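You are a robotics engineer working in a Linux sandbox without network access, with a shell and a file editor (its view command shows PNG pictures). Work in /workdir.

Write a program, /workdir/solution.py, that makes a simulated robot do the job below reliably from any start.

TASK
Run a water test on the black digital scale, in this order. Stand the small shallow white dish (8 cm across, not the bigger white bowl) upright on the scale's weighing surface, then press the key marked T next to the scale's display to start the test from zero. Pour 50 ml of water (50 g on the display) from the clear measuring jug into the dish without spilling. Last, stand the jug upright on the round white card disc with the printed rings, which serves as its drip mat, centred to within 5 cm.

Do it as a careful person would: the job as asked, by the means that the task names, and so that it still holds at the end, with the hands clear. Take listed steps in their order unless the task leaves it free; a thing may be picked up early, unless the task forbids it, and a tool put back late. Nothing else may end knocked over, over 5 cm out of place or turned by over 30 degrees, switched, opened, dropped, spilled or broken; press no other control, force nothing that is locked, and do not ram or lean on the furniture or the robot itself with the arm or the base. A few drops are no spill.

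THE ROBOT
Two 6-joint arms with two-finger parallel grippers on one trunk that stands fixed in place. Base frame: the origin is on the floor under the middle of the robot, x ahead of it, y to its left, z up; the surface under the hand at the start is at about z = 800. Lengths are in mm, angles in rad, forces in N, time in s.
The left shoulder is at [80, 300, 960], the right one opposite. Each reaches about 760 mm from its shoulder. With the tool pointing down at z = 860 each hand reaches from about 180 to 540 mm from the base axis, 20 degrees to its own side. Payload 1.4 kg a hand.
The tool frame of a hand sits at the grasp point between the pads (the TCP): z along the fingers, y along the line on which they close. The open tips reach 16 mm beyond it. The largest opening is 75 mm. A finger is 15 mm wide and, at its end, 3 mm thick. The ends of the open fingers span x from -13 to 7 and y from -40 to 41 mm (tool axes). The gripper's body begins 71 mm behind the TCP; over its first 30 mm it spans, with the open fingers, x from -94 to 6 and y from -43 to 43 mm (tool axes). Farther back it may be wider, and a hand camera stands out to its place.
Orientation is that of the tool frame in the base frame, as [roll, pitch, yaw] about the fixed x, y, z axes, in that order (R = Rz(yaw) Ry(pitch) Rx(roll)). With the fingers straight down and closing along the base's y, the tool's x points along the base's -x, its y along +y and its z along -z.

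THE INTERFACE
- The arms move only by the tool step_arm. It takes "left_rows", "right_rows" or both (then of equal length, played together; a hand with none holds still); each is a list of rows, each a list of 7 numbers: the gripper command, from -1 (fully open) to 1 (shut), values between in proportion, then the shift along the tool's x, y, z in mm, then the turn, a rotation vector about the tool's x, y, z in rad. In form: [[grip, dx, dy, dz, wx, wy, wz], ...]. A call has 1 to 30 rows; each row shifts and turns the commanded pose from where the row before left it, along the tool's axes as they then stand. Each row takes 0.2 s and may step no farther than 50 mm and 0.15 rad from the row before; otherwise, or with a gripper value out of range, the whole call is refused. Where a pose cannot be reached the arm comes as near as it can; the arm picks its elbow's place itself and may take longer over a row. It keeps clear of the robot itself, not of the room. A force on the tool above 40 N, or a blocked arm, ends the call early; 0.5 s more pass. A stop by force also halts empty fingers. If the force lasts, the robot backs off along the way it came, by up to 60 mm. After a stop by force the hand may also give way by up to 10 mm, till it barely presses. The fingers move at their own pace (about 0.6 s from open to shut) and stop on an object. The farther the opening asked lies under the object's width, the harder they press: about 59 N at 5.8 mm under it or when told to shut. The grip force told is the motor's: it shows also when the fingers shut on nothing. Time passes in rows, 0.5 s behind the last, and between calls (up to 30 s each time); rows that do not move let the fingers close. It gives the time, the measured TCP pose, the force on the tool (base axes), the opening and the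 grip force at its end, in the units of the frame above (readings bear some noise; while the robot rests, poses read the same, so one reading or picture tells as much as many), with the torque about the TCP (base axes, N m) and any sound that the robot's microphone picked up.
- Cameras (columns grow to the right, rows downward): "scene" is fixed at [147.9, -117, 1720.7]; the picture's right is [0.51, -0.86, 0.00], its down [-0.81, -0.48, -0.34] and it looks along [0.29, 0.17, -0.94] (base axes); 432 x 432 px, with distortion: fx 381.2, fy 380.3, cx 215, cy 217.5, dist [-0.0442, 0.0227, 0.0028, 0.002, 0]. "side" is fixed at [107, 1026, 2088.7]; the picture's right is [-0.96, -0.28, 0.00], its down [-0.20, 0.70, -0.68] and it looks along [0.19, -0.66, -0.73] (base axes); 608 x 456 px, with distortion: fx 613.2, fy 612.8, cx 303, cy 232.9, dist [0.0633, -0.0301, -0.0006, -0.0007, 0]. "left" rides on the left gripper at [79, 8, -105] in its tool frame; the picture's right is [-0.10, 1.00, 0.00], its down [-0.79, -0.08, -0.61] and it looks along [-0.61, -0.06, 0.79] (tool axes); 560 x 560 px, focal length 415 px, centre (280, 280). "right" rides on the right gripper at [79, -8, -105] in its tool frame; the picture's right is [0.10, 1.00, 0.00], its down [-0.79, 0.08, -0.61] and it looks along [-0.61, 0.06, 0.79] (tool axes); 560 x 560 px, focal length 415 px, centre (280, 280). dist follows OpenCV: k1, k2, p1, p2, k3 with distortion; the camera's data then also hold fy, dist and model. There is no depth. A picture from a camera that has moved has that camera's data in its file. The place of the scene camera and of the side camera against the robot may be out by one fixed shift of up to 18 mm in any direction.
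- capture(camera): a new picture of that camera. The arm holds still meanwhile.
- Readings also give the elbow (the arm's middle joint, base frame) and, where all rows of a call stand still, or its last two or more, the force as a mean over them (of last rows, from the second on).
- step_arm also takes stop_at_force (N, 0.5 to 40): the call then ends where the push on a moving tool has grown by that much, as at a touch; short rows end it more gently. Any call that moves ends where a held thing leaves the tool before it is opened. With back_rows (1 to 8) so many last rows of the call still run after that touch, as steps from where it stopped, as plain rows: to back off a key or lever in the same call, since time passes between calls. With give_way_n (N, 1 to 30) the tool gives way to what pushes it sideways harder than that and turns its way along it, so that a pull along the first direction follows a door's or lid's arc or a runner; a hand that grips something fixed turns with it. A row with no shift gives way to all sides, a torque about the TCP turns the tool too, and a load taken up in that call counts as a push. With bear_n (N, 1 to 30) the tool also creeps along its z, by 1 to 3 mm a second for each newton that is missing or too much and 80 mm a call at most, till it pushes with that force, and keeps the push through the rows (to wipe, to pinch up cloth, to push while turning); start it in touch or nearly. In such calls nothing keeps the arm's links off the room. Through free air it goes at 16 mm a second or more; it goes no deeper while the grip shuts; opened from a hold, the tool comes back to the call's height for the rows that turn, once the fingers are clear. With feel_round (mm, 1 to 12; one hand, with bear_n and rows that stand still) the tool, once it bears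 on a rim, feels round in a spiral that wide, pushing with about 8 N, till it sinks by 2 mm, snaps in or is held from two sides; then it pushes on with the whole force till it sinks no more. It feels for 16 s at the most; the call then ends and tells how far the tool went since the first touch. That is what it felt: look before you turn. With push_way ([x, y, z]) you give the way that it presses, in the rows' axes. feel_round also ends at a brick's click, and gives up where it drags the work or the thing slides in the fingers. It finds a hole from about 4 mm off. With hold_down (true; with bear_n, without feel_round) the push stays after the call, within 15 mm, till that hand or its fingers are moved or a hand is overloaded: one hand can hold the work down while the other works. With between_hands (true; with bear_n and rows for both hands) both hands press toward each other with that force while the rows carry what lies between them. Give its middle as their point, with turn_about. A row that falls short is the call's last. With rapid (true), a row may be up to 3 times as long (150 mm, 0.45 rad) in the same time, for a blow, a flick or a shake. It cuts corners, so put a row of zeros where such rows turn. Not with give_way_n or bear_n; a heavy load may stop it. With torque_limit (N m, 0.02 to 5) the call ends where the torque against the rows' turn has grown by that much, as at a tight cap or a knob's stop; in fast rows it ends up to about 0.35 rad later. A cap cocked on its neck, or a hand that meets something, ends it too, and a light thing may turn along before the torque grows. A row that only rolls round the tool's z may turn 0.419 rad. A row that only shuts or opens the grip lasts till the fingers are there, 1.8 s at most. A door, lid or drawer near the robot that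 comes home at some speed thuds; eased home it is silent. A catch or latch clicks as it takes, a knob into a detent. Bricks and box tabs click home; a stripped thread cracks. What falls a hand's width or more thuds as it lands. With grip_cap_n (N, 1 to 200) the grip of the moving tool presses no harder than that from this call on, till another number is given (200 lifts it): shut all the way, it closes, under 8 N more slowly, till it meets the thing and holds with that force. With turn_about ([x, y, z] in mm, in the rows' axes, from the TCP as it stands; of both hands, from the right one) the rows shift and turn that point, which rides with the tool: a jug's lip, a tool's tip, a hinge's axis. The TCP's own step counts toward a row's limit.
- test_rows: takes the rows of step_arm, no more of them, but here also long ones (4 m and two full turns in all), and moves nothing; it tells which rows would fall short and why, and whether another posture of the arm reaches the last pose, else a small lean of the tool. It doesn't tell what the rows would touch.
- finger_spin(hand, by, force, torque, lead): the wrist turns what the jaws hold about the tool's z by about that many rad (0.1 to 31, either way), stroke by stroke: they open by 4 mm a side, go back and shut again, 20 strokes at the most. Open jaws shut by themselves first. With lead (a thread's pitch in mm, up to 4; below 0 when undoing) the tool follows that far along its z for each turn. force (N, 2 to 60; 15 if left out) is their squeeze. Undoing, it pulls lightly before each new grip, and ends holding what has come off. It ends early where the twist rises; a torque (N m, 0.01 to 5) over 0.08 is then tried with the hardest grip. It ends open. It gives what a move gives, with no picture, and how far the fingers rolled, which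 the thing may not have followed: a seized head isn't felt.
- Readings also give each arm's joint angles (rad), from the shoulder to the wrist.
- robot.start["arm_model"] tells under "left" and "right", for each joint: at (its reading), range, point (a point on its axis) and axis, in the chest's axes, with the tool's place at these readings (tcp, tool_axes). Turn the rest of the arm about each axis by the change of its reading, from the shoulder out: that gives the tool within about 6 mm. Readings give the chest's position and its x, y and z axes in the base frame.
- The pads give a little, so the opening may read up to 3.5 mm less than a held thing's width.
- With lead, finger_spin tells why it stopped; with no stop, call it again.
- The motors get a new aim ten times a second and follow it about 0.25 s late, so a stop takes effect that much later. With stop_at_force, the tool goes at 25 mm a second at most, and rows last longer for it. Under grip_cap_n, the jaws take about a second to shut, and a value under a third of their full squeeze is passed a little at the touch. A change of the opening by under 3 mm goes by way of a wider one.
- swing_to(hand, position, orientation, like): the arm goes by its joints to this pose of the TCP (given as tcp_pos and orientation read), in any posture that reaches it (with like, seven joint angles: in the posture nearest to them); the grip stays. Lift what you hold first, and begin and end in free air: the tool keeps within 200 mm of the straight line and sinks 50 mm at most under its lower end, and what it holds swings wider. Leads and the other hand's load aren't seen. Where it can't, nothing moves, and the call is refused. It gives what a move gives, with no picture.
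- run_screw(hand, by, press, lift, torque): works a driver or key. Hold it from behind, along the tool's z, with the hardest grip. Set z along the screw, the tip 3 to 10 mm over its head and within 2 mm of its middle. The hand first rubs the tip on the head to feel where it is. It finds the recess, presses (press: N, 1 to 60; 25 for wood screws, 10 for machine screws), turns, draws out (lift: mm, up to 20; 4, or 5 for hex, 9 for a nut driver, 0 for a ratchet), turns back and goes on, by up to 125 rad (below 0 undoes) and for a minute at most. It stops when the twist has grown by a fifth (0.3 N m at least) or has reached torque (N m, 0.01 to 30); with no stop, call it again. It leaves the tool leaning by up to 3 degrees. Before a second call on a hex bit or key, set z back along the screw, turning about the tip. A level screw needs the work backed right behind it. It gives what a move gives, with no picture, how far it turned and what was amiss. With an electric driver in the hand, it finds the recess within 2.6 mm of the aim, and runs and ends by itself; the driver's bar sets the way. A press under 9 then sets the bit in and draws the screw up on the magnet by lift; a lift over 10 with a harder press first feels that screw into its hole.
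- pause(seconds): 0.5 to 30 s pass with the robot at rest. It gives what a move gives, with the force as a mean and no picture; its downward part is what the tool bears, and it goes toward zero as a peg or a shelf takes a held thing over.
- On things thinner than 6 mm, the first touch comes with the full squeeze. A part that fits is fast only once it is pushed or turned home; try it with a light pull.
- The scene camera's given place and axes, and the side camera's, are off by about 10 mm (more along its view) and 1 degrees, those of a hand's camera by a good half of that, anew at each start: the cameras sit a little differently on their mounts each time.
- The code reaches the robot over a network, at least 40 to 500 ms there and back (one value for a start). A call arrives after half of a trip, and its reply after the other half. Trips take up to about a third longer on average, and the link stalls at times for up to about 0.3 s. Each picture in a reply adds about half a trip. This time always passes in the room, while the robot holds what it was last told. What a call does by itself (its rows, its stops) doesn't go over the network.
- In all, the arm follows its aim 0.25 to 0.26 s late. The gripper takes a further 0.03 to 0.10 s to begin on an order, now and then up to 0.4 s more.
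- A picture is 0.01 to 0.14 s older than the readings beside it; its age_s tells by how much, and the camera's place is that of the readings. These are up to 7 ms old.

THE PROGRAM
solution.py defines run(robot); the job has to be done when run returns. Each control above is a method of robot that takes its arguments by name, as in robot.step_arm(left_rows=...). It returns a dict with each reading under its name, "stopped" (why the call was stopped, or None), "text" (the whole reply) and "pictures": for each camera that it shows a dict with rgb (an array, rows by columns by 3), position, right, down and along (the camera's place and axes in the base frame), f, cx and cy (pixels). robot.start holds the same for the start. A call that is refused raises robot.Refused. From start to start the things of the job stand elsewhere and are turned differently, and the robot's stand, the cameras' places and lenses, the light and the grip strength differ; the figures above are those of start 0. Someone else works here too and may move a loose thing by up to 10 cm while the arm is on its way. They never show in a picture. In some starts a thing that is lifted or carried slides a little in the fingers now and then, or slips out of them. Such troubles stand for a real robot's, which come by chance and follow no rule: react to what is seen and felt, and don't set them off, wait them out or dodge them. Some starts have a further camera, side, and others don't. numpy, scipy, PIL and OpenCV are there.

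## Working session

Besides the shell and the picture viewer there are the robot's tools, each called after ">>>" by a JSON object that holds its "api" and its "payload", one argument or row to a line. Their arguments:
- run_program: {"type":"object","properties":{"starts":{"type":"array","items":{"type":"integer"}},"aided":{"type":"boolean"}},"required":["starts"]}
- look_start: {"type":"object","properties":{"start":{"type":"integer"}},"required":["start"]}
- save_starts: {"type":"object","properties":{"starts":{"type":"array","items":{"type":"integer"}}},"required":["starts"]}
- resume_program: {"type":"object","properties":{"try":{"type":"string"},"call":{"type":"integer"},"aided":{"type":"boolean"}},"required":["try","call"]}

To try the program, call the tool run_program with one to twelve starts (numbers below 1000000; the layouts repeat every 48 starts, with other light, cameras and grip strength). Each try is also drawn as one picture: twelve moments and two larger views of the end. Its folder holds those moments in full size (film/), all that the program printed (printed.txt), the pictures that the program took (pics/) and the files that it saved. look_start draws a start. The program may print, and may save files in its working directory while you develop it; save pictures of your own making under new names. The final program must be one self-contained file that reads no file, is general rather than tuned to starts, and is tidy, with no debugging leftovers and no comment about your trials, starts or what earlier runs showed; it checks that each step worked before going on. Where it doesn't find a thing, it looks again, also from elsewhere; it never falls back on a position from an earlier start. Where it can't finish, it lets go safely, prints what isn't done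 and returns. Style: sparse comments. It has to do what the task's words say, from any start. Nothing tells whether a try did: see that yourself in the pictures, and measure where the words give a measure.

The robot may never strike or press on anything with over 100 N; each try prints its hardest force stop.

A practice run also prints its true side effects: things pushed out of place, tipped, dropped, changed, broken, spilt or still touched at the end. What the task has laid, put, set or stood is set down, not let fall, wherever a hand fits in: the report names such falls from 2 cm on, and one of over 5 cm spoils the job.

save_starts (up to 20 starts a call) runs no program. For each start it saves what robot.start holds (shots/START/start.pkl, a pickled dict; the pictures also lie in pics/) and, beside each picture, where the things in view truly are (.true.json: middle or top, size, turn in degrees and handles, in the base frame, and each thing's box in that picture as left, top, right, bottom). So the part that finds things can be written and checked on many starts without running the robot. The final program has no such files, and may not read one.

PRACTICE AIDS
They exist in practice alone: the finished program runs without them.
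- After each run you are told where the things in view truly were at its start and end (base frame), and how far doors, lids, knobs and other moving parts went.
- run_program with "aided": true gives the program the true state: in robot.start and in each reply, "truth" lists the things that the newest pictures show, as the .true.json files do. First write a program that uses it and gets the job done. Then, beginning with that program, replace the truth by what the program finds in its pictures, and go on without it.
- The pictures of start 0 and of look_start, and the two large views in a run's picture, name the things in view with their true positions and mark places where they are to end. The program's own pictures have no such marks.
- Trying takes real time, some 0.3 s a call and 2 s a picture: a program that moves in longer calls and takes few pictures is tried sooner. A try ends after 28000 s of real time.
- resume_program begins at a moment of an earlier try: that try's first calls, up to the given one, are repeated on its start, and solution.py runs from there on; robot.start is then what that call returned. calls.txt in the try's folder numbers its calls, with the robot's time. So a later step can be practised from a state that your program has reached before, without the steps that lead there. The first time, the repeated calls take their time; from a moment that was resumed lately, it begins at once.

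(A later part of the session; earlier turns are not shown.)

```bash
cd /workdir; cat dev/parts/c_view.py dev/parts/d_things.py dev/parts/e_bench.py
```

```text
# ---------------------------------------------------------------- pictures

FINGERTIPS = np.array([[4.0, 40.0, TIP], [4.0, -40.0, TIP]])


def sample(image, pixels):
    """Image values at pixel places of any shape; 0 outside."""
    flat = pixels.reshape(-1, 2).astype(np.float32)
    padded = np.resize(flat, (-(-len(flat) // 512), 512, 2))
    values = cv2.remap(image, padded, None, cv2.INTER_LINEAR)
    return values.reshape(-1, *image.shape[2:])[:len(flat)].reshape(*pixels.shape[:-1], *image.shape[2:])


def sheet(pose, half_x, half_y, step):
    """Points of a flat patch, laid out as a picture with x up and y to the left."""
    xs, ys = (np.arange(half - step / 2, -half, -step) for half in (half_x, half_y))
    return apply(pose, grid(xs, ys, [0]).T).reshape(len(xs), len(ys), 3)


def finger_mask(mount, gap, project, shape):
    """1 where the hand's own fingers do not hide the picture."""
    mask = np.ones(shape, np.uint8)
    for part in hand_parts(gap):
        pixels = project(apply(inv(mount), part))
        cv2.fillConvexPoly(mask, cv2.convexHull(pixels.astype(np.int32)), 0)
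    return cv2.erode(mask, np.ones((25, 25), np.uint8), borderValue=1)


class View:
    """A picture with the place of its camera."""

    def __init__(self, picture, arm=None):
        self.rgb, self.arm = np.asarray(picture["rgb"], np.float32), arm
        self.focal = np.array([picture["f"], picture.get("fy", picture["f"])])
        self.centre = np.array([picture["cx"], picture["cy"]])
        self.distortion = picture.get("dist")
        self.given = camera_pose(*(picture[name] for name in ("position", "right", "down", "along")))
        self.free = np.ones(self.rgb.shape[:2], np.uint8)
        if arm:
            self.joints = arm.joints - arm.offset
            self.free = finger_mask(arm.mount, arm.gap, self.lens, self.free.shape)
        self.slopes = {}

    @property
    def camera(self):
        if not self.arm:
            return self.given
        return forward(self.arm.shoulder, self.joints + self.arm.offset) @ self.arm.mount

    def lens(self, local):
        flat = local[..., :2] / np.maximum(local[..., 2:], 1.0)
        if self.distortion is not None:
            k1, k2, p1, p2, k3 = self.distortion
            x, y = flat[..., :1], flat[..., 1:]
            r = np.minimum(x * x + y * y, 1.0)
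            flat = flat * (1 + r * (k1 + r * (k2 + r * k3))) + np.concatenate(
                [2 * p1 * x * y + p2 * (r + 2 * x * x), 2 * p2 * x * y + p1 * (r + 2 * y * y)], -1)
        return np.clip(flat * self.focal + self.centre, -5000, 5000)

    def project(self, points):
        return self.lens(apply(inv(self.camera), points))

    def colours(self, points):
        """Colours at points in the room, and whether the picture shows them."""
        pixels = self.project(points)
        return sample(self.rgb, pixels), sample(self.free, pixels) > 0

    def slope(self, mix, blur):
        """Gradient of a mix of the log colours, squashed so that any clear edge is near 1."""
        if (mix, blur) not in self.slopes:
            image = np.log(cv2.GaussianBlur(self.rgb, (0, 0), blur) + 12) @ np.float32(mix)
            slope = np.dstack(np.gradient(image)[::-1]) * np.float32(2.5 * blur)
            self.slopes[mix, blur] = slope / (norm(slope, axis=-1, keepdims=True) + np.float32(0.08))
        return self.slopes[mix, blur]


def wooden(colours):
    red, green, blue = np.moveaxis(colours, -1, 0)
    return (red > 1.22 * blue) & (red > green) & (green > blue) & (red > 50)


def bare_wood(view, points):
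    """Which points of a sheet show the bench's own colour in this view."""
    colours, shown = view.colours(points)
    if view.arm:
        shown &= norm(points - origin(view.camera), axis=-1) < 700
    typical = shown & wooden(colours)
    if not typical.any():
        return typical
    logs = np.log(cv2.GaussianBlur(colours, (0, 0), 0.7) + 8)
    red, green, blue = np.moveaxis(logs - np.median(logs[typical], axis=0), -1, 0)
    return shown & (np.abs(red - blue - 0.04) < 0.22) & (np.abs(red + blue - 2 * green) < 0.12) & (red > -0.8)


def fingertip_pixels(views):
    """Where the tips of the open fingers show; they are what stays dark in all the pictures."""
    image = np.percentile([view.rgb.mean(-1) for view in views], 75, axis=0)
    dark = (image < 0.55 * np.median(image[:180])).astype(np.uint8)
    labels = cv2.connectedComponents(cv2.morphologyEx(dark, cv2.MORPH_OPEN, np.ones((3, 3), np.uint8))[:330])[1]
    tips = []
    for pad in apply(inv(nominal_mount(views[0].arm.hand)), FINGERTIPS * [1, 1.1, -0.6]):
        column, row = views[0].lens(pad).astype(int)
        window = labels[row - 15:row + 15, column - 25:column + 25]
        rows, columns = np.nonzero(labels == np.bincount(window[window > 0], minlength=1).argmax())
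        tips.append((columns[rows < rows.min() + 6].mean(), rows.min()))
    return np.array(tips)


class Calibration:
    """Finds the joint offsets and camera mounts that make the bench's grain agree in all views."""

    AREA = sheet(shift(550, 0, TABLE), 320, 520, 1.0)
    SPREAD = np.tile([0.5, 0.3, 0.4, 2.5, 2.5, 2.5, 4, 4, 8, 0.4, 0.4, 0.4, 1.5, 1.5, 1.5], 2)

    def __init__(self, arms):
        self.arms, self.values = arms, np.zeros(30)
        self.views, self.features, self.links, self.tips = [], [], [], {}

    def add(self, view):
        colours, shown = view.colours(self.AREA)
        near = norm(self.AREA - origin(view.camera), axis=-1) < 620
        mask = cv2.erode((shown & near & wooden(colours)).astype(np.uint8), np.ones((11, 11), np.uint8))
        grain = np.log(colours.mean(-1) + 5)
        grain = np.clip(128 + 900 * (grain - cv2.GaussianBlur(grain, (0, 0), 8)), 0, 255)
        keys, codes = cv2.SIFT_create(contrastThreshold=0.008).detectAndCompute(grain.astype(np.uint8), mask)
        if len(keys) < 30:
            return
        points = sample(self.AREA, np.array([key.pt for key in keys]))
        rays = apply(inv(view.camera), points)
        rays /= rays[:, 2:]
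        for index, (other_points, other_rays, other_codes) in enumerate(self.features):
            pairs = np.array([(m.queryIdx, m.trainIdx) for m, second in
                              cv2.BFMatcher().knnMatch(codes, other_codes, k=2)
                              if m.distance < 0.8 * second.distance], int).reshape(-1, 2)
            pairs = pairs[norm(points[pairs[:, 0]] - other_points[pairs[:, 1]], axis=1) < 110]
            if len(pairs) < 14:
                continue
            agree = cv2.findHomography(points[pairs[:, 0], :2], other_points[pairs[:, 1], :2], cv2.RANSAC, 1.2)[1]
            pairs = pairs[np.flatnonzero(agree)]
            if len(pairs) >= 14:
                pairs = pairs[np.linspace(0, len(pairs) - 1, min(len(pairs), 30)).astype(int)]
                self.links += [(len(self.views), index, *rays[a], *other_rays[b]) for a, b in pairs]
        self.views.append(view)
        self.features.append((points, rays, codes))

    def fit(self):
        """Updates the arms; returns the typical disagreement that is left, in pixels."""
        links = np.array(self.links)
        ends = [(links[:, 0].astype(int), links[:, 2:5]), (links[:, 1].astype(int), links[:, 5:8])]
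        joints = np.array([view.joints for view in self.views])
        is_left = np.array([view.arm.hand == "left" for view in self.views])[:, None, None]

        def geometries(values):
            return [true_geometry(hand, part) for hand, part in zip(SIDE, values.reshape(2, -1))]

        def misses(values):
            cameras = np.where(is_left, *(forward(shoulder, joints + offset) @ mount
                                          for shoulder, offset, mount in geometries(values)))
            result = []
            for (a, ray), (b, other_ray) in (ends, ends[::-1]):
                way = np.einsum("nij,nj->ni", cameras[a, :3, :3], ray)
                point = origin(cameras[a]) + way * ((TABLE - cameras[a, 2, 3]) / way[:, 2])[:, None]
                local = np.einsum("nji,nj->ni", cameras[b, :3, :3], point - origin(cameras[b]))
                result.append((local[:, :2] / local[:, 2:] - other_ray[:, :2]) * self.views[0].focal)
            return np.vstack(result)

        def residuals(values, weight):
            tips = [self.views[0].lens(apply(inv(mount), FINGERTIPS)) - self.tips[hand]
                    for hand, (_, _, mount) in zip(SIDE, geometries(values))]
            return np.r_[(misses(values) * weight).ravel(), 2 * np.arcsinh(np.ravel(tips) / 2), values / self.SPREAD]

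        for reach in (30, 10, 3, 1.5, 1.5):
            weight = 0.2 / np.hypot(1, norm(misses(self.values), axis=1, keepdims=True) / reach)
            self.values = least_squares(residuals, self.values, args=(weight,), x_scale=self.SPREAD, max_nfev=4).x
        for hand, part in zip(SIDE, self.values.reshape(2, -1)):
            self.arms[hand].adopt(part)
        return np.median(norm(misses(self.values), axis=1))


# ---------------------------------------------------------------- things
# An edge is three points: one on it, one further along it, and one on the side that is higher
# in the thing's colour mix.

PALE = (-0.7, 0.0, 1.0)
BRIGHT = (0.5, 0.5, 0.0)
DIGITS = (  # 0 to 9 in the display's typeface, as 22 rows of 16 bits
    "000003c00ff01ff83c383c3c381c781c781e781e781e781e781e781e781c381c381c3c3c1e780ff007e00000",
    "0000000007c00fc03fc039c021c001c001c001c001c001c001c001c001c001c001c001c003fc3ffe3ffe0000",
    "000007c01ff83ffc3c3c381c001c001c003c007c00f801f003e007c00f001e003c003c007ffc7ffe7ffc0000",
    "000003801ff03ff83c7c783c003c003c003c00f803e003e003f8003c001c001e781e783c3e7c3ff80ff00000",
    "0000000000f801f801f803f803f807380e380e381c38383838387078707e7fff7fff00380038003800380000",
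    "00001fc03ffc3ff83c0038003800380039e03ff83ffc3c3c001e001e001e001e301e783c3c7c1ff80ff00000",
    "000003800ff01ff83e3c3c183800780078007bf07ff87e7c783c781e781e781e381e3c3c1e7c1ff807f00000",
    "00007fc07ffc7ffc003c003c0038007000f000e001e001c003c003800780078007000f000f000f000f000000",
    "000003801ff03ff83c3c783c781c383c383c1ff80ff01ff03c3c781c781e781e781e781e3c3c3ff80ff00000",
    "000007c01ff03ff83c78783c781c781c781c781e783e3efe1ffe0f9c001c001c003c38383ef81ff00fe00000",
)
GLYPHS = [cv2.resize(np.float32(bits), (48, 66)) for bits in
          np.unpackbits(np.frombuffer(bytes.fromhex("".join(DIGITS)), np.uint8)).reshape(10, 22, 16)]


def polyline(points, inside):
    points = np.asarray(points, float)
    middles = (points[1:] + points[:-1]) / 2
    return np.stack([middles, points[1:], middles + inside(middles)], 1)


def ring(radius, z, sign=1, count=36):
    return polyline(circle(radius, z, np.linspace(0, 360, count + 1)), lambda p: p * [-0.05 * sign, -0.05 * sign, 0])


def rectangle(x, half_x, half_y, z, sign, counts):
    edges = []
    for side in (1, -1):
        edges.append(polyline(np.linspace((side * half_x, -0.9 * half_y, z), (side * half_x, 0.9 * half_y, z),
                                          counts[0] + 1), lambda p: np.array([-side * sign, 0, 0])))
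        edges.append(polyline(np.linspace((-0.9 * half_x, side * half_y, z), (0.9 * half_x, side * half_y, z),
                                          counts[1] + 1), lambda p: np.array([0, -side * sign, 0])))
    return np.vstack(edges) + [x, 0, 0]


def flanks(low, high, radii, eye, count, widen=1.0):
    """The two outline edges of a cone, widened along y, as seen from `eye` (one a pose)."""
    low, high, stretch = np.array(low, float), np.array(high, float), np.array([1, widen, 1])
    length = norm(high - low)
    axis, sight = (high - low) / length, eye / stretch - low
    along = (sight @ axis)[:, None]
    distance = norm(sight - along * axis, axis=-1, keepdims=True) + 1e-6
    toward = (sight - along * axis) / distance
    cosine = np.clip((radii[0] + (radii[1] - radii[0]) * along / length) / distance, -1, 1)
    edges = []
    for side in (1, -1):
        out = cosine * toward + side * np.sqrt(1 - cosine ** 2) * np.cross(axis, toward)
        points = np.linspace(low + out * radii[0], high + out * radii[1], count + 1, axis=1)
        middles = (points[:, 1:] + points[:, :-1]) / 2
        edges.append(np.stack([middles, points[:, 1:], middles - out[:, None]], 2))
    return np.concatenate(edges, 1) * stretch


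class Thing:
    """Something with a known outline. Its pose has the origin under its middle."""

    mix, turns = PALE, [0]
    name = height = radius = foot = least = None  # least: the score that counts as seen

    def __init__(self):
        self.pose = None

    def edges(self, eye, detailed):
        raise NotImplementedError

    def outline(self, local):
        return norm(local[..., :2], axis=-1) - self.radius

    def distance(self, points):
        local = apply(inv(self.pose), points)
        return prism(self.outline(local), local[..., 2] - self.height)

    def hull(self):
        angles = np.arange(0, 360, 30)
        return np.vstack([circle(self.foot, 0, angles), circle(self.radius, self.height, angles)])

    def evidence(self, view, poses, blur_mm, detailed):
        """Summed edge response and the number of edge points in sight, for each pose."""
        camera = view.camera
        edges = self.edges(apply(inv(poses), origin(camera)), detailed)
        local = apply(inv(camera) @ poses, edges.reshape(*edges.shape[:-3], -1, 3))
        point, ahead, inside = np.moveaxis(view.lens(local).reshape(len(poses), -1, 3, 2), 2, 0)
        normal = (ahead - point)[..., ::-1] * [1, -1]
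        normal *= (np.sign(np.sum(normal * (inside - point), -1)) / (norm(normal, axis=-1) + 1e-9))[..., None]
        pixels = blur_mm * view.focal[0] / np.median(norm(local[:, 0], axis=-1))
        slope = view.slope(self.mix, 2 ** (np.clip(round(2 * np.log2(pixels)), 0, 7) / 2))
        shown = sample(view.free, point) > 0
        return np.sum(np.sum(sample(slope, point) * normal, -1) * shown, -1), shown.sum(-1), point.shape[1]

    def score(self, views, poses, blur_mm, detailed=True):
        total, shown, count = np.zeros(len(poses)), np.zeros(len(poses)), 1
        for view in views:
            pixels = view.project(apply(poses, (0, 0, self.height / 2)))
            near = np.flatnonzero(np.all(np.abs(pixels - view.centre) < view.centre + 80, -1))
            for part in np.array_split(near, len(near) // 4000 + 1) if len(near) else []:
                response, seen, count = self.evidence(view, poses[part], blur_mm, detailed)
                total[part] += response
                shown[part] += seen
        return total / np.maximum(shown, 0.7 * count)

    def refine(self, views, pose, moves, stages=((4, 4), (2, 2), (1, 1), (1, 0.3))):
        """Climbs the score; `moves(size)` gives the small motions that are allowed."""
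        for blur_mm, size in stages:
            for _ in range(10):
                poses = pose @ moves(size)
                scores = self.score(views, poses, blur_mm)
                pose = poses[np.argmax(scores)]
                if np.argmax(scores) == 0:
                    break
        return pose, (scores.max() + self.score(views, pose[None], 2.5, False)[0]) / 2

    def fit(self, views, pose, pivot, spread):
        """Like refine, for a thing that may also lean about `pivot`: samples ever closer to the best."""
        random, mean, cover = np.random.default_rng(0), np.zeros(6), np.eye(6)
        for blur_mm in (4, 4, 3, 3, 2, 2, 2, 1.4, 1.4, 1, 1, 1):
            steps = random.multivariate_normal(mean, cover, 240)
            poses = pose @ shift(*pivot) @ twist(steps * spread) @ shift(*-pivot)
            scores = self.score(views, poses, blur_mm)
            best = np.argsort(0.004 * np.sum(steps ** 2, 1) - scores)[:36]
            mean, cover = steps[best].mean(0), 0.7 * np.cov(steps[best].T) + 0.3 * cover
        return poses[best[0]], scores[best[0]]

    def slides(self, size):
        x, y, yaw = grid(*[(0, -size, size)] * 2, (0, -size, size) if len(self.turns) > 1 else (0,))
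        return shift(x, y) @ turn(Z, 0.8 * yaw)

    def orient(self, views, pose):
        return pose

    def doubt(self, views, pose):
        return 0.0

    def search(self, views, centre, reach, level):
        """The best match within `reach` (x, y) of `centre`, standing at `level(x, y)`, and its score."""
        x, y, yaw = grid(*(np.arange(-r, r + 1, 8) + c for r, c in zip(reach, centre)), self.turns)
        poses = shift(x, y, level(x, y)) @ turn(Z, yaw)
        scores, found = self.score(views, poses, 5, False), []
        for _ in range(4):
            pose = poses[np.argmax(scores)]
            scores[norm(origin(poses) - origin(pose), axis=-1) < 25] = -1
            pose, score = self.refine(views, self.orient(views, pose), self.slides)
            found.append((pose, score - self.doubt(views, pose)))
        return max(found, key=lambda match: match[1])


class Hub(Thing):
    """The disc's yellow middle, as it shows where the disc is taken for the dish's rim."""

    height = 29.0
    RING = ring(14, height, -1, 30)

    def edges(self, eye, detailed):
        return self.RING


class Dish(Thing):
    name, height, radius, foot, least = "dish", 30.0, 42.0, 26.0, 0.56
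    weight, weight_at, opening, squeeze = 0.85, (0, 0, 12), 30.0, 20.0
    play = (5, 5, 5, 6, 6, 1)
    RIM = ring(radius, height - 1, count=48)

    def edges(self, eye, detailed):
        return self.RIM

    def doubt(self, views, pose):
        return max(Hub().score(views, pose[None], 2.5)[0] - 0.25, 0)


class Disc(Thing):
    name, height, radius, foot, least = "disc", 2.0, 46.5, 46.5, 0.5
    RINGS = np.vstack([ring(radius, height), ring(15.5, height, -1, 30)])

    def edges(self, eye, detailed):
        return self.RINGS

    def glimpse(self, view):
        """Pose and score of the best match of the printed rings, which show even through the jug."""
        points = sheet(self.pose @ shift(z=self.height), 150, 150, 1.0)
        colours, shown = view.colours(points)
        blueness = cv2.GaussianBlur(np.log(colours + 12) @ np.float32([-1, 0, 1]), (0, 0), 1)
        blueness -= cv2.GaussianBlur(blueness, (0, 0), 4)
        radii = norm(sheet(shift(), 32, 32, 1.0), axis=-1)
        rings = np.float32(np.interp(radii, [10, 11.5, 14, 16.5, 25.5, 27.3, 29.5], [-5, -8, -9, 0, 0, 2, 0]))
        rings -= cv2.GaussianBlur(rings, (0, 0), 4)
        matches = cv2.matchTemplate(blueness / (np.abs(blueness) + 0.03), rings, cv2.TM_CCOEFF_NORMED)
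        _, score, _, (column, row) = cv2.minMaxLoc(matches * shown[32:-31, 32:-31])
        return shift(*points[row:row + 64, column:column + 64].mean((0, 1))[:2], TABLE), score


class Scale(Thing):
    """The display is on the -x side."""

    name, height, least, mix, turns = "scale", 18.0, 0.58, BRIGHT, np.arange(0, 360, 10)
    HALF = np.array([110.0, 84.0])
    PAN, KEY, DISPLAY = np.array([18.0, 0, 18]), np.array([-86.0, -55, 21]), np.array([-85.0, 0, 18])
    WINDOW = rectangle(DISPLAY[0], 12.25, 30.25, height, 1, (10, 6))
    BODY = np.vstack([WINDOW[::2], rectangle(0, *HALF, 12, -1, (5, 6))])

    def edges(self, eye, detailed):
        return self.WINDOW if detailed else self.BODY

    def outline(self, local):
        return prism(*np.moveaxis(np.abs(local[..., :2]) - self.HALF, -1, 0))

    def hull(self):
        return self.BODY[:, 0]

    def read(self, view, pose):
        """The grams on the display, or None."""
        green = view.colours(sheet(pose @ shift(*self.DISPLAY), 12, 30, 0.25))[0][..., 1] + 1
        ink = 1 - green / cv2.GaussianBlur(cv2.dilate(green, np.ones((25, 25))), (0, 0), 6)
        ink = np.pad(ink[4:-4, 4:-4], 12)
        matches = np.array([cv2.matchTemplate(ink, glyph, cv2.TM_CCOEFF_NORMED)[8:20].max(0) for glyph in GLYPHS])
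        for count in (3, 2, 1):
            columns = np.round(65 + 47.6 * (np.arange(count) - (count - 1) / 2)).astype(int)
            scores = np.array([matches[:, column - 6:column + 7].max(1) for column in columns])
            if scores.max(1).min() > 0.78:
                return int("".join(map(str, scores.argmax(1))))
        return None


class Jug(Thing):
    """The handle is on the +x side and the spout on the -x side."""

    name, height, radius, foot, least, mix = "jug", 145.5, 59.5, 50.5, 0.38, (-0.9, 0.0, 1.0)
    weight, weight_at, opening, squeeze = 6.0, (0, 0, 40), 36.0, 200.0
    play = (3, 3, 5, 3, 2.5, 1.5)
    HANDLE = 95.0
    LIP = np.array([-72.0, 0, 145])

    def edges(self, eye, detailed):
        angles = np.arange(0, 361, 6 if detailed else 15)
        spout = detailed * 12.5 * np.exp(-((angles - 180) / 17.0) ** 2)
        rim = polyline(circle(self.radius + spout, self.height, angles), lambda p: p * [-0.002, -0.002, -0.03])
        foot = polyline(circle(self.foot, 3.5, np.linspace(-70, 70, 13 if detailed else 7)),
                        lambda p: p * [-0.02, -0.02, 0])
        parts = [np.broadcast_to(rim, (len(eye), *rim.shape)),
                 apply(turn(Z, heading(eye)), foot.reshape(-1, 3)).reshape(len(eye), -1, 3, 3),
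                 flanks((0, 0, 5), (0, 0, 140), (self.foot, self.radius), eye, 16 if detailed else 8)]
        if detailed:
            parts += [flanks((self.HANDLE, 0, 40), (self.HANDLE, 0, 122), (6.5, 6.5), eye, 10, 1.62),
                      flanks((62, 0, 134), (86, 0, 133), (6.5, 6.5), eye, 5, 1.62)]
        return np.concatenate(parts, 1)

    def outline(self, local):
        along = local[..., 0] - np.clip(local[..., 0], -self.radius, self.HANDLE - 5)
        return np.minimum(super().outline(local), np.hypot(along, local[..., 1]) - 12)

    def hull(self):
        return np.vstack([super().hull(), self.LIP, (self.HANDLE + 7, 0, 35), (self.HANDLE + 7, 0, 138)])

    def slides(self, size):
        x, y, yaw = grid(*[(0, -size, size)] * 3)
        return shift(x, y) @ turn(Z, 0.8 * yaw)

    def orient(self, views, pose):
        poses = pose @ self.slides(2.5)[::3]
        pose = poses[np.argmax(self.score(views, poses, 2.5, False))]
        poses = pose @ turn(Z, np.arange(0, 360, 2.5))
        return poses[np.argmax(self.score(views, poses, 2.5))]



# ---------------------------------------------------------------- bench

class Bench:
    """Where there is bare wood, and how far a point is from whatever stands about."""

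    STEP = 4.0
    AREA = sheet(shift(550, 0, TABLE), 400, 640, STEP)

    def __init__(self, things):
        self.things = things
        self.bare = np.zeros(self.AREA.shape[:2], bool)
        self.front = self.clutter = None

    def map(self, views):
        for view in views:
            self.bare |= bare_wood(view, self.AREA)
        middle = np.abs(self.AREA[0, :, Y]) < 350
        self.front = self.AREA[self.bare[:, middle].mean(1) > 0.6, 0, X].min()
        for thing in self.things:
            self.bare |= thing.outline(apply(inv(thing.pose), self.AREA)) < 20 + 0.25 * thing.height
        taken = np.uint8(~self.bare & (self.AREA[..., X] > self.front + 20))
        taken = cv2.morphologyEx(taken, cv2.MORPH_OPEN, np.ones((3, 3), np.uint8))
        inside, outside = (cv2.distanceTransform(mask, cv2.DIST_L2, 5) for mask in (taken, 1 - taken))
        self.clutter = (outside - inside) * self.STEP

    def distance(self, points, skip=()):
        """Unknown things are taken to be low, except far out to the left, where tall ones stand."""
        beside = sample(self.clutter, (self.AREA[0, 0, 1::-1] - points[..., 1::-1]) / self.STEP)
        above = points[..., Z] - TABLE
        nearest = np.minimum(prism(beside, above - 55), prism(np.maximum(beside, 390 - points[..., Y]), above - 280))
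        for thing in self.things:
            if thing not in skip:
                nearest = np.minimum(nearest, thing.distance(points))
        return nearest
```

```bash
cd /workdir; cat dev/wrap.py; echo ------; cat dev/exp2.py; echo -----; cat dev/lg.py; echo ----; cat dev/ed.py; ls runs | tail -15
```

```text
"development wrapper: logs what the program sees against the truth"
import sys,pickle,time,os,traceback,numpy as np,sol,sv
from sol import *
np.set_printoptions(suppress=True,precision=1,linewidth=200)
NAMES={'dish':'dip dish','disc':'braiding disc','jug':'measuring jug','scale':'kitchen scale pan'}
class S: pass
s=S()
def log(*a): print(f'{s.clock:6.1f} #{s.n}','  '*len(s.stack),*a,file=s.f,flush=True)
class Proxy:
    def __init__(p,r): p.r=r;p.start=r.start;p.Refused=r.Refused;p.take(r.start)
    def take(p,r):
        for t in r.get('truth') or []:
            o=s.T.get(t['name'])
            if o and 'centre' in t and t['name'] in NAMES.values() and s.job and not any(a.held and NAMES[a.held.name]==t['name'] for a in s.job.arms.values()) and norm(np.subtract(t['centre'],o['centre']))>2.5: log('MOVED',t['name'],o['centre'],o['yaw'],'->',t['centre'],t['yaw'],t['tilt'])
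            s.T[t['name']]=t
        s.clock=r.get('clock',s.clock)
    def __getattr__(p,n):
        def f(**k):
            r=getattr(p.r,n)(**k);s.n+=1;p.take(r)
            if r['stopped']: log('STOPPED',r['stopped'])
            for l in r['text'].split('\n'):
                if any(w in l for w in('reach','heard','short')): log('TEXT',l[:160])
            return r
        return f
def true(t):
    if NAMES[t.name] in s.T: return sv.truepose(s.T,t.name)
def e(t,P):
    T=s.T.get(NAMES[t.name])
    if not T: return f'{origin(P)} {heading(P[:3,0]):.0f}'
    if t.name=='scale': return f'err {sv.err(P,true(t))}'
    c=apply(P,{'jug':(14.7,0,72.5),'dish':(0,0,15),'disc':(0,0,1)}[t.name])
    return f"err {c-T['centre']} tilt {np.degrees(np.arccos(min(P[2,2],1))):.0f}/{T['tilt']}"+(f" yaw {wrap(heading(P[:3,0])-T['yaw']):.0f}" if t.name=='jug' else '')
def hook(cls,name,after=None,quiet=False):
    f=getattr(cls,name)
    def g(self,*a,**k):
        if not quiet: log(name,*[getattr(x,'name',None) or getattr(x,'hand','') for x in a])
        if name in('dose','pour','stand_jug','tare','place_dish'): snapshot()
        if name==STOP_AT: s.job.right.follow=s.job.left.follow=lambda *a,**k:None;raise SystemExit
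        s.stack.append(name)
        try: r=f(self,*a,**k)
        except Failure as x:
            if not getattr(x,'seen',0): x.seen=1;log('FAIL',x)
            raise
        finally: s.stack.pop()
        if after: after(self,r,*a)
        return r
    setattr(cls,name,g)
def state(tag,arm):
    t=arm.held
    log(tag,'off',origin(arm.pose)-origin(arm.aim),np.degrees(rotvec(arm.pose@inv(arm.aim))),'gap',arm.gap,*(('held',e(t,arm.pose@inv(arm.grip)),s.T.get(NAMES[t.name],{}).get('foot_top_z','')) if t else ()))
def matched(tag):
    def f(t,r,*a):
        if 'search' not in s.stack and 'weigh' not in s.stack: log(tag,t.name,f'{r[1]:.2f}',e(t,r[0]))
    return f
def looked(arm,v,*a):
    s.views.append(dict(n=s.n,hand=arm.hand,camera=v.camera,joints=v.joints,gap=arm.gap,stack=list(s.stack),T=dict(s.T),tool=arm.pose,grip=arm.grip,poses={t.name:t.pose for t in s.job.things},right=s.job.right.pose,rgrip=s.job.right.grip))
def snapshot():
    import copy
    j=s.job;keep=[(o,o.robot) for o in (j,j.left,j.right)];views=[(a,a.view) for a in j.arms.values()]
    for o,_ in keep: o.robot=None
    for a,v in views: a.view=copy.copy(v);a.view.slopes={};a.view.rgb=None
    pickle.dump(j,open(f'snap{s.n}.pkl','wb'))
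    for o,r in keep: o.robot=r
    for a,v in views: a.view=v
def restore(robot,path):
    begin();j=s.job=pickle.load(open(path,'rb'));p=Proxy(robot);j.robot=j.left.robot=j.right.robot=p
    return j
def begin(): s.f=open('log.txt','w');s.clock=0;s.n=0;s.stack=[];s.T={};s.job=None;s.views=[]
def end(): log('END');pickle.dump(s.views,open('views.pkl','wb'))
STOP_AT=None
class Done(BaseException): pass
def install():
    for n in('prepare','place_dish','tare','pour','stand_jug','take_jug','shift_jug','locate','watch','dose','survey','set_down'): hook(Job,n)
    hook(Job,'grasp',lambda j,r,arm,*a:state('grasped',arm))
    hook(Job,'carry',lambda j,r,arm,*a:state('carried',arm),True)
    hook(Job,'measure_grip',lambda j,r,arm,*a:state('measured',arm),True)
    hook(Job,'release',lambda j,r,arm,spot:log('released',[e(t,spot) for t in j.things if t.pose is spot]),True)
    hook(Job,'confirm',None,True)
    hook(Arm,'settle',lambda arm,*a:state('settled',arm),True)
    hook(Arm,'set_opening',lambda arm,r,*a:state(f'opening {a[0]}',arm),True)
    hook(Arm,'look',looked,True)
    hook(Disc,'glimpse',lambda t,r,*a:log('glimpse',f'{r[1]:.2f}',e(t,r[0])),True)
    for n in('search','refine','fit'): hook(Thing,n,matched(n),True)
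    hook(Calibration,'fit',lambda c,r:(log(f'cal {r:.2f}',c.values),pickle.dump(c.values,open('cal.pkl','wb'))),True)
    def weighed(j,r,*_):
        a=j.right;log('g',r,*((f'aim {np.degrees(np.arccos((a.aim@inv(a.grip))[2,2])):.2f} at {np.degrees(np.arccos(min(1,(a.pose@inv(a.grip))[2,2]))):.2f}',e(a.held,a.pose@inv(a.grip))) if a.held else ()))
    hook(Job,'weigh',weighed,True)
    init=Job.__init__
    def init2(j,r): init(j,r);s.job=j
    Job.__init__=init2
install()
def run(robot):
    begin()
    try: sol.run(Proxy(robot))
    except SystemExit: pass
    except BaseException: log('CRASH',traceback.format_exc());print('CRASH')
    finally: end()
------
import sol,numpy as np,time,pickle
from sol import *
import wrap as W
def run(robot):
    j=W.restore(robot,'/workdir/runs/024_start13/snap171.pkl');arm=j.right
    arm.reply=j.robot.start;j.left.reply=j.robot.start
    arm.sent=arm.reading()
    def show(tag):
        r=arm.reply;q=solve(SHOULDER['right'],arm.reading())[0];c=solve(SHOULDER['right'],arm.sent)[0]
        W.log(tag,'tcp',origin(arm.reading()),'cmd-read',origin(arm.sent)-origin(arm.reading()),'q',q,'dq',c-q,'F',r['right_force'],r['right_ft_torque'])
    V=pickle.load(open('/workdir/runs/024_start13/views.pkl','rb'))[-1]
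    j.jug.pose=V['poses']['jug'];j.dish.pose=V['poses']['dish']
    arm.aim=j.jug.pose@HANDLE_GRIP;arm.held=j.jug;arm.grip=HANDLE_GRIP;arm.opening=0;arm.weight=6.;arm.weight_at=apply(inv(arm.grip),Jug.weight_at)
    arm.wanted=arm.solve(arm.aim)-arm.offset;arm.sent=arm.command(arm.aim,6.)
    j.left.aim=forward(j.left.shoulder,PARK)
    show('start')
    def raw(tag,rows):
        arm.reply=j.robot.step_arm(right_rows=rows)
        for r in rows: arm.sent=arm.sent@twist(np.r_[r[1:4],np.degrees(r[4:])])
        if arm.reply['stopped']: arm.sent=arm.reading()
        show(tag)
    def dz(v,n=1): return [[1,*(arm.sent[:3,:3].T@[0,0,float(v)]).tolist(),0,0,0]]*n
    def rot(axis,v,n=1): return [[1,0,0,0,*(arm.sent[:3,:3].T@np.radians(axis)*v).tolist()]]*n
    raw('down',dz(-10,5))
    for k in range(24):
        raw('press',dz(-5))
        if arm.reply['stopped']: break
    raw('zero',dz(0,3))
    raw('down+up',dz(-10,11)+dz(0,5)+dz(10,11))
    raw('zero',dz(0,3))
    raw('up55',dz(11,5))
    for k in range(12):
        raw('up',dz(5))
        if arm.reply['stopped']: break
    W.end()
-----
"lg.py run [from] : condensed log"
import sys,re,glob
for r in sys.argv[1:]:
    r,_,k=r.partition(':')
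    for d in sorted(glob.glob(f'/workdir/runs/{r}*')):
        print('==',d.split('/')[-1],open(d+'/printed.txt').read().strip().replace('\n',' | '))
        G=[];on=not k
        for l in open(d+'/log.txt'):
            w=l.split()
            if len(w)>2 and w[2]==k: on=True
            if not on: continue
            if len(w)>3 and w[2]=='g': G.append(w[3]+('@'+w[7][:4] if len(w)>7 and (not G or w[7]!=last) else ''));last=w[7] if len(w)>7 else '';continue
            if G: print('    g',' '.join(G));G=[]
            if len(w)>2 and w[2] in('settled','opening','refine','measured','watch'): continue
            print(re.sub(r'\[ +','[',re.sub(r'(?<=\S) +',' ',l.rstrip()))[:170])
----
def sub(f,a,b,n=1):
    f='/workdir/dev/parts/'+f;s=open(f).read();assert a in s,(f,a);open(f,'w').write(s.replace(a,b,n))
def cut(f,a,b,new):
    f='/workdir/dev/parts/'+f;s=open(f).read();i=s.index(a);j=s.index(b,i) if b else len(s);open(f,'w').write(s[:i]+new+s[j:])
022_start2
022_start4
023_start1
023_start4
023_start5
024_start13
024_start23
024_start27
024_start33
024_start39
024_start40
025_start13
026_start13
027_start13
028_start13
```

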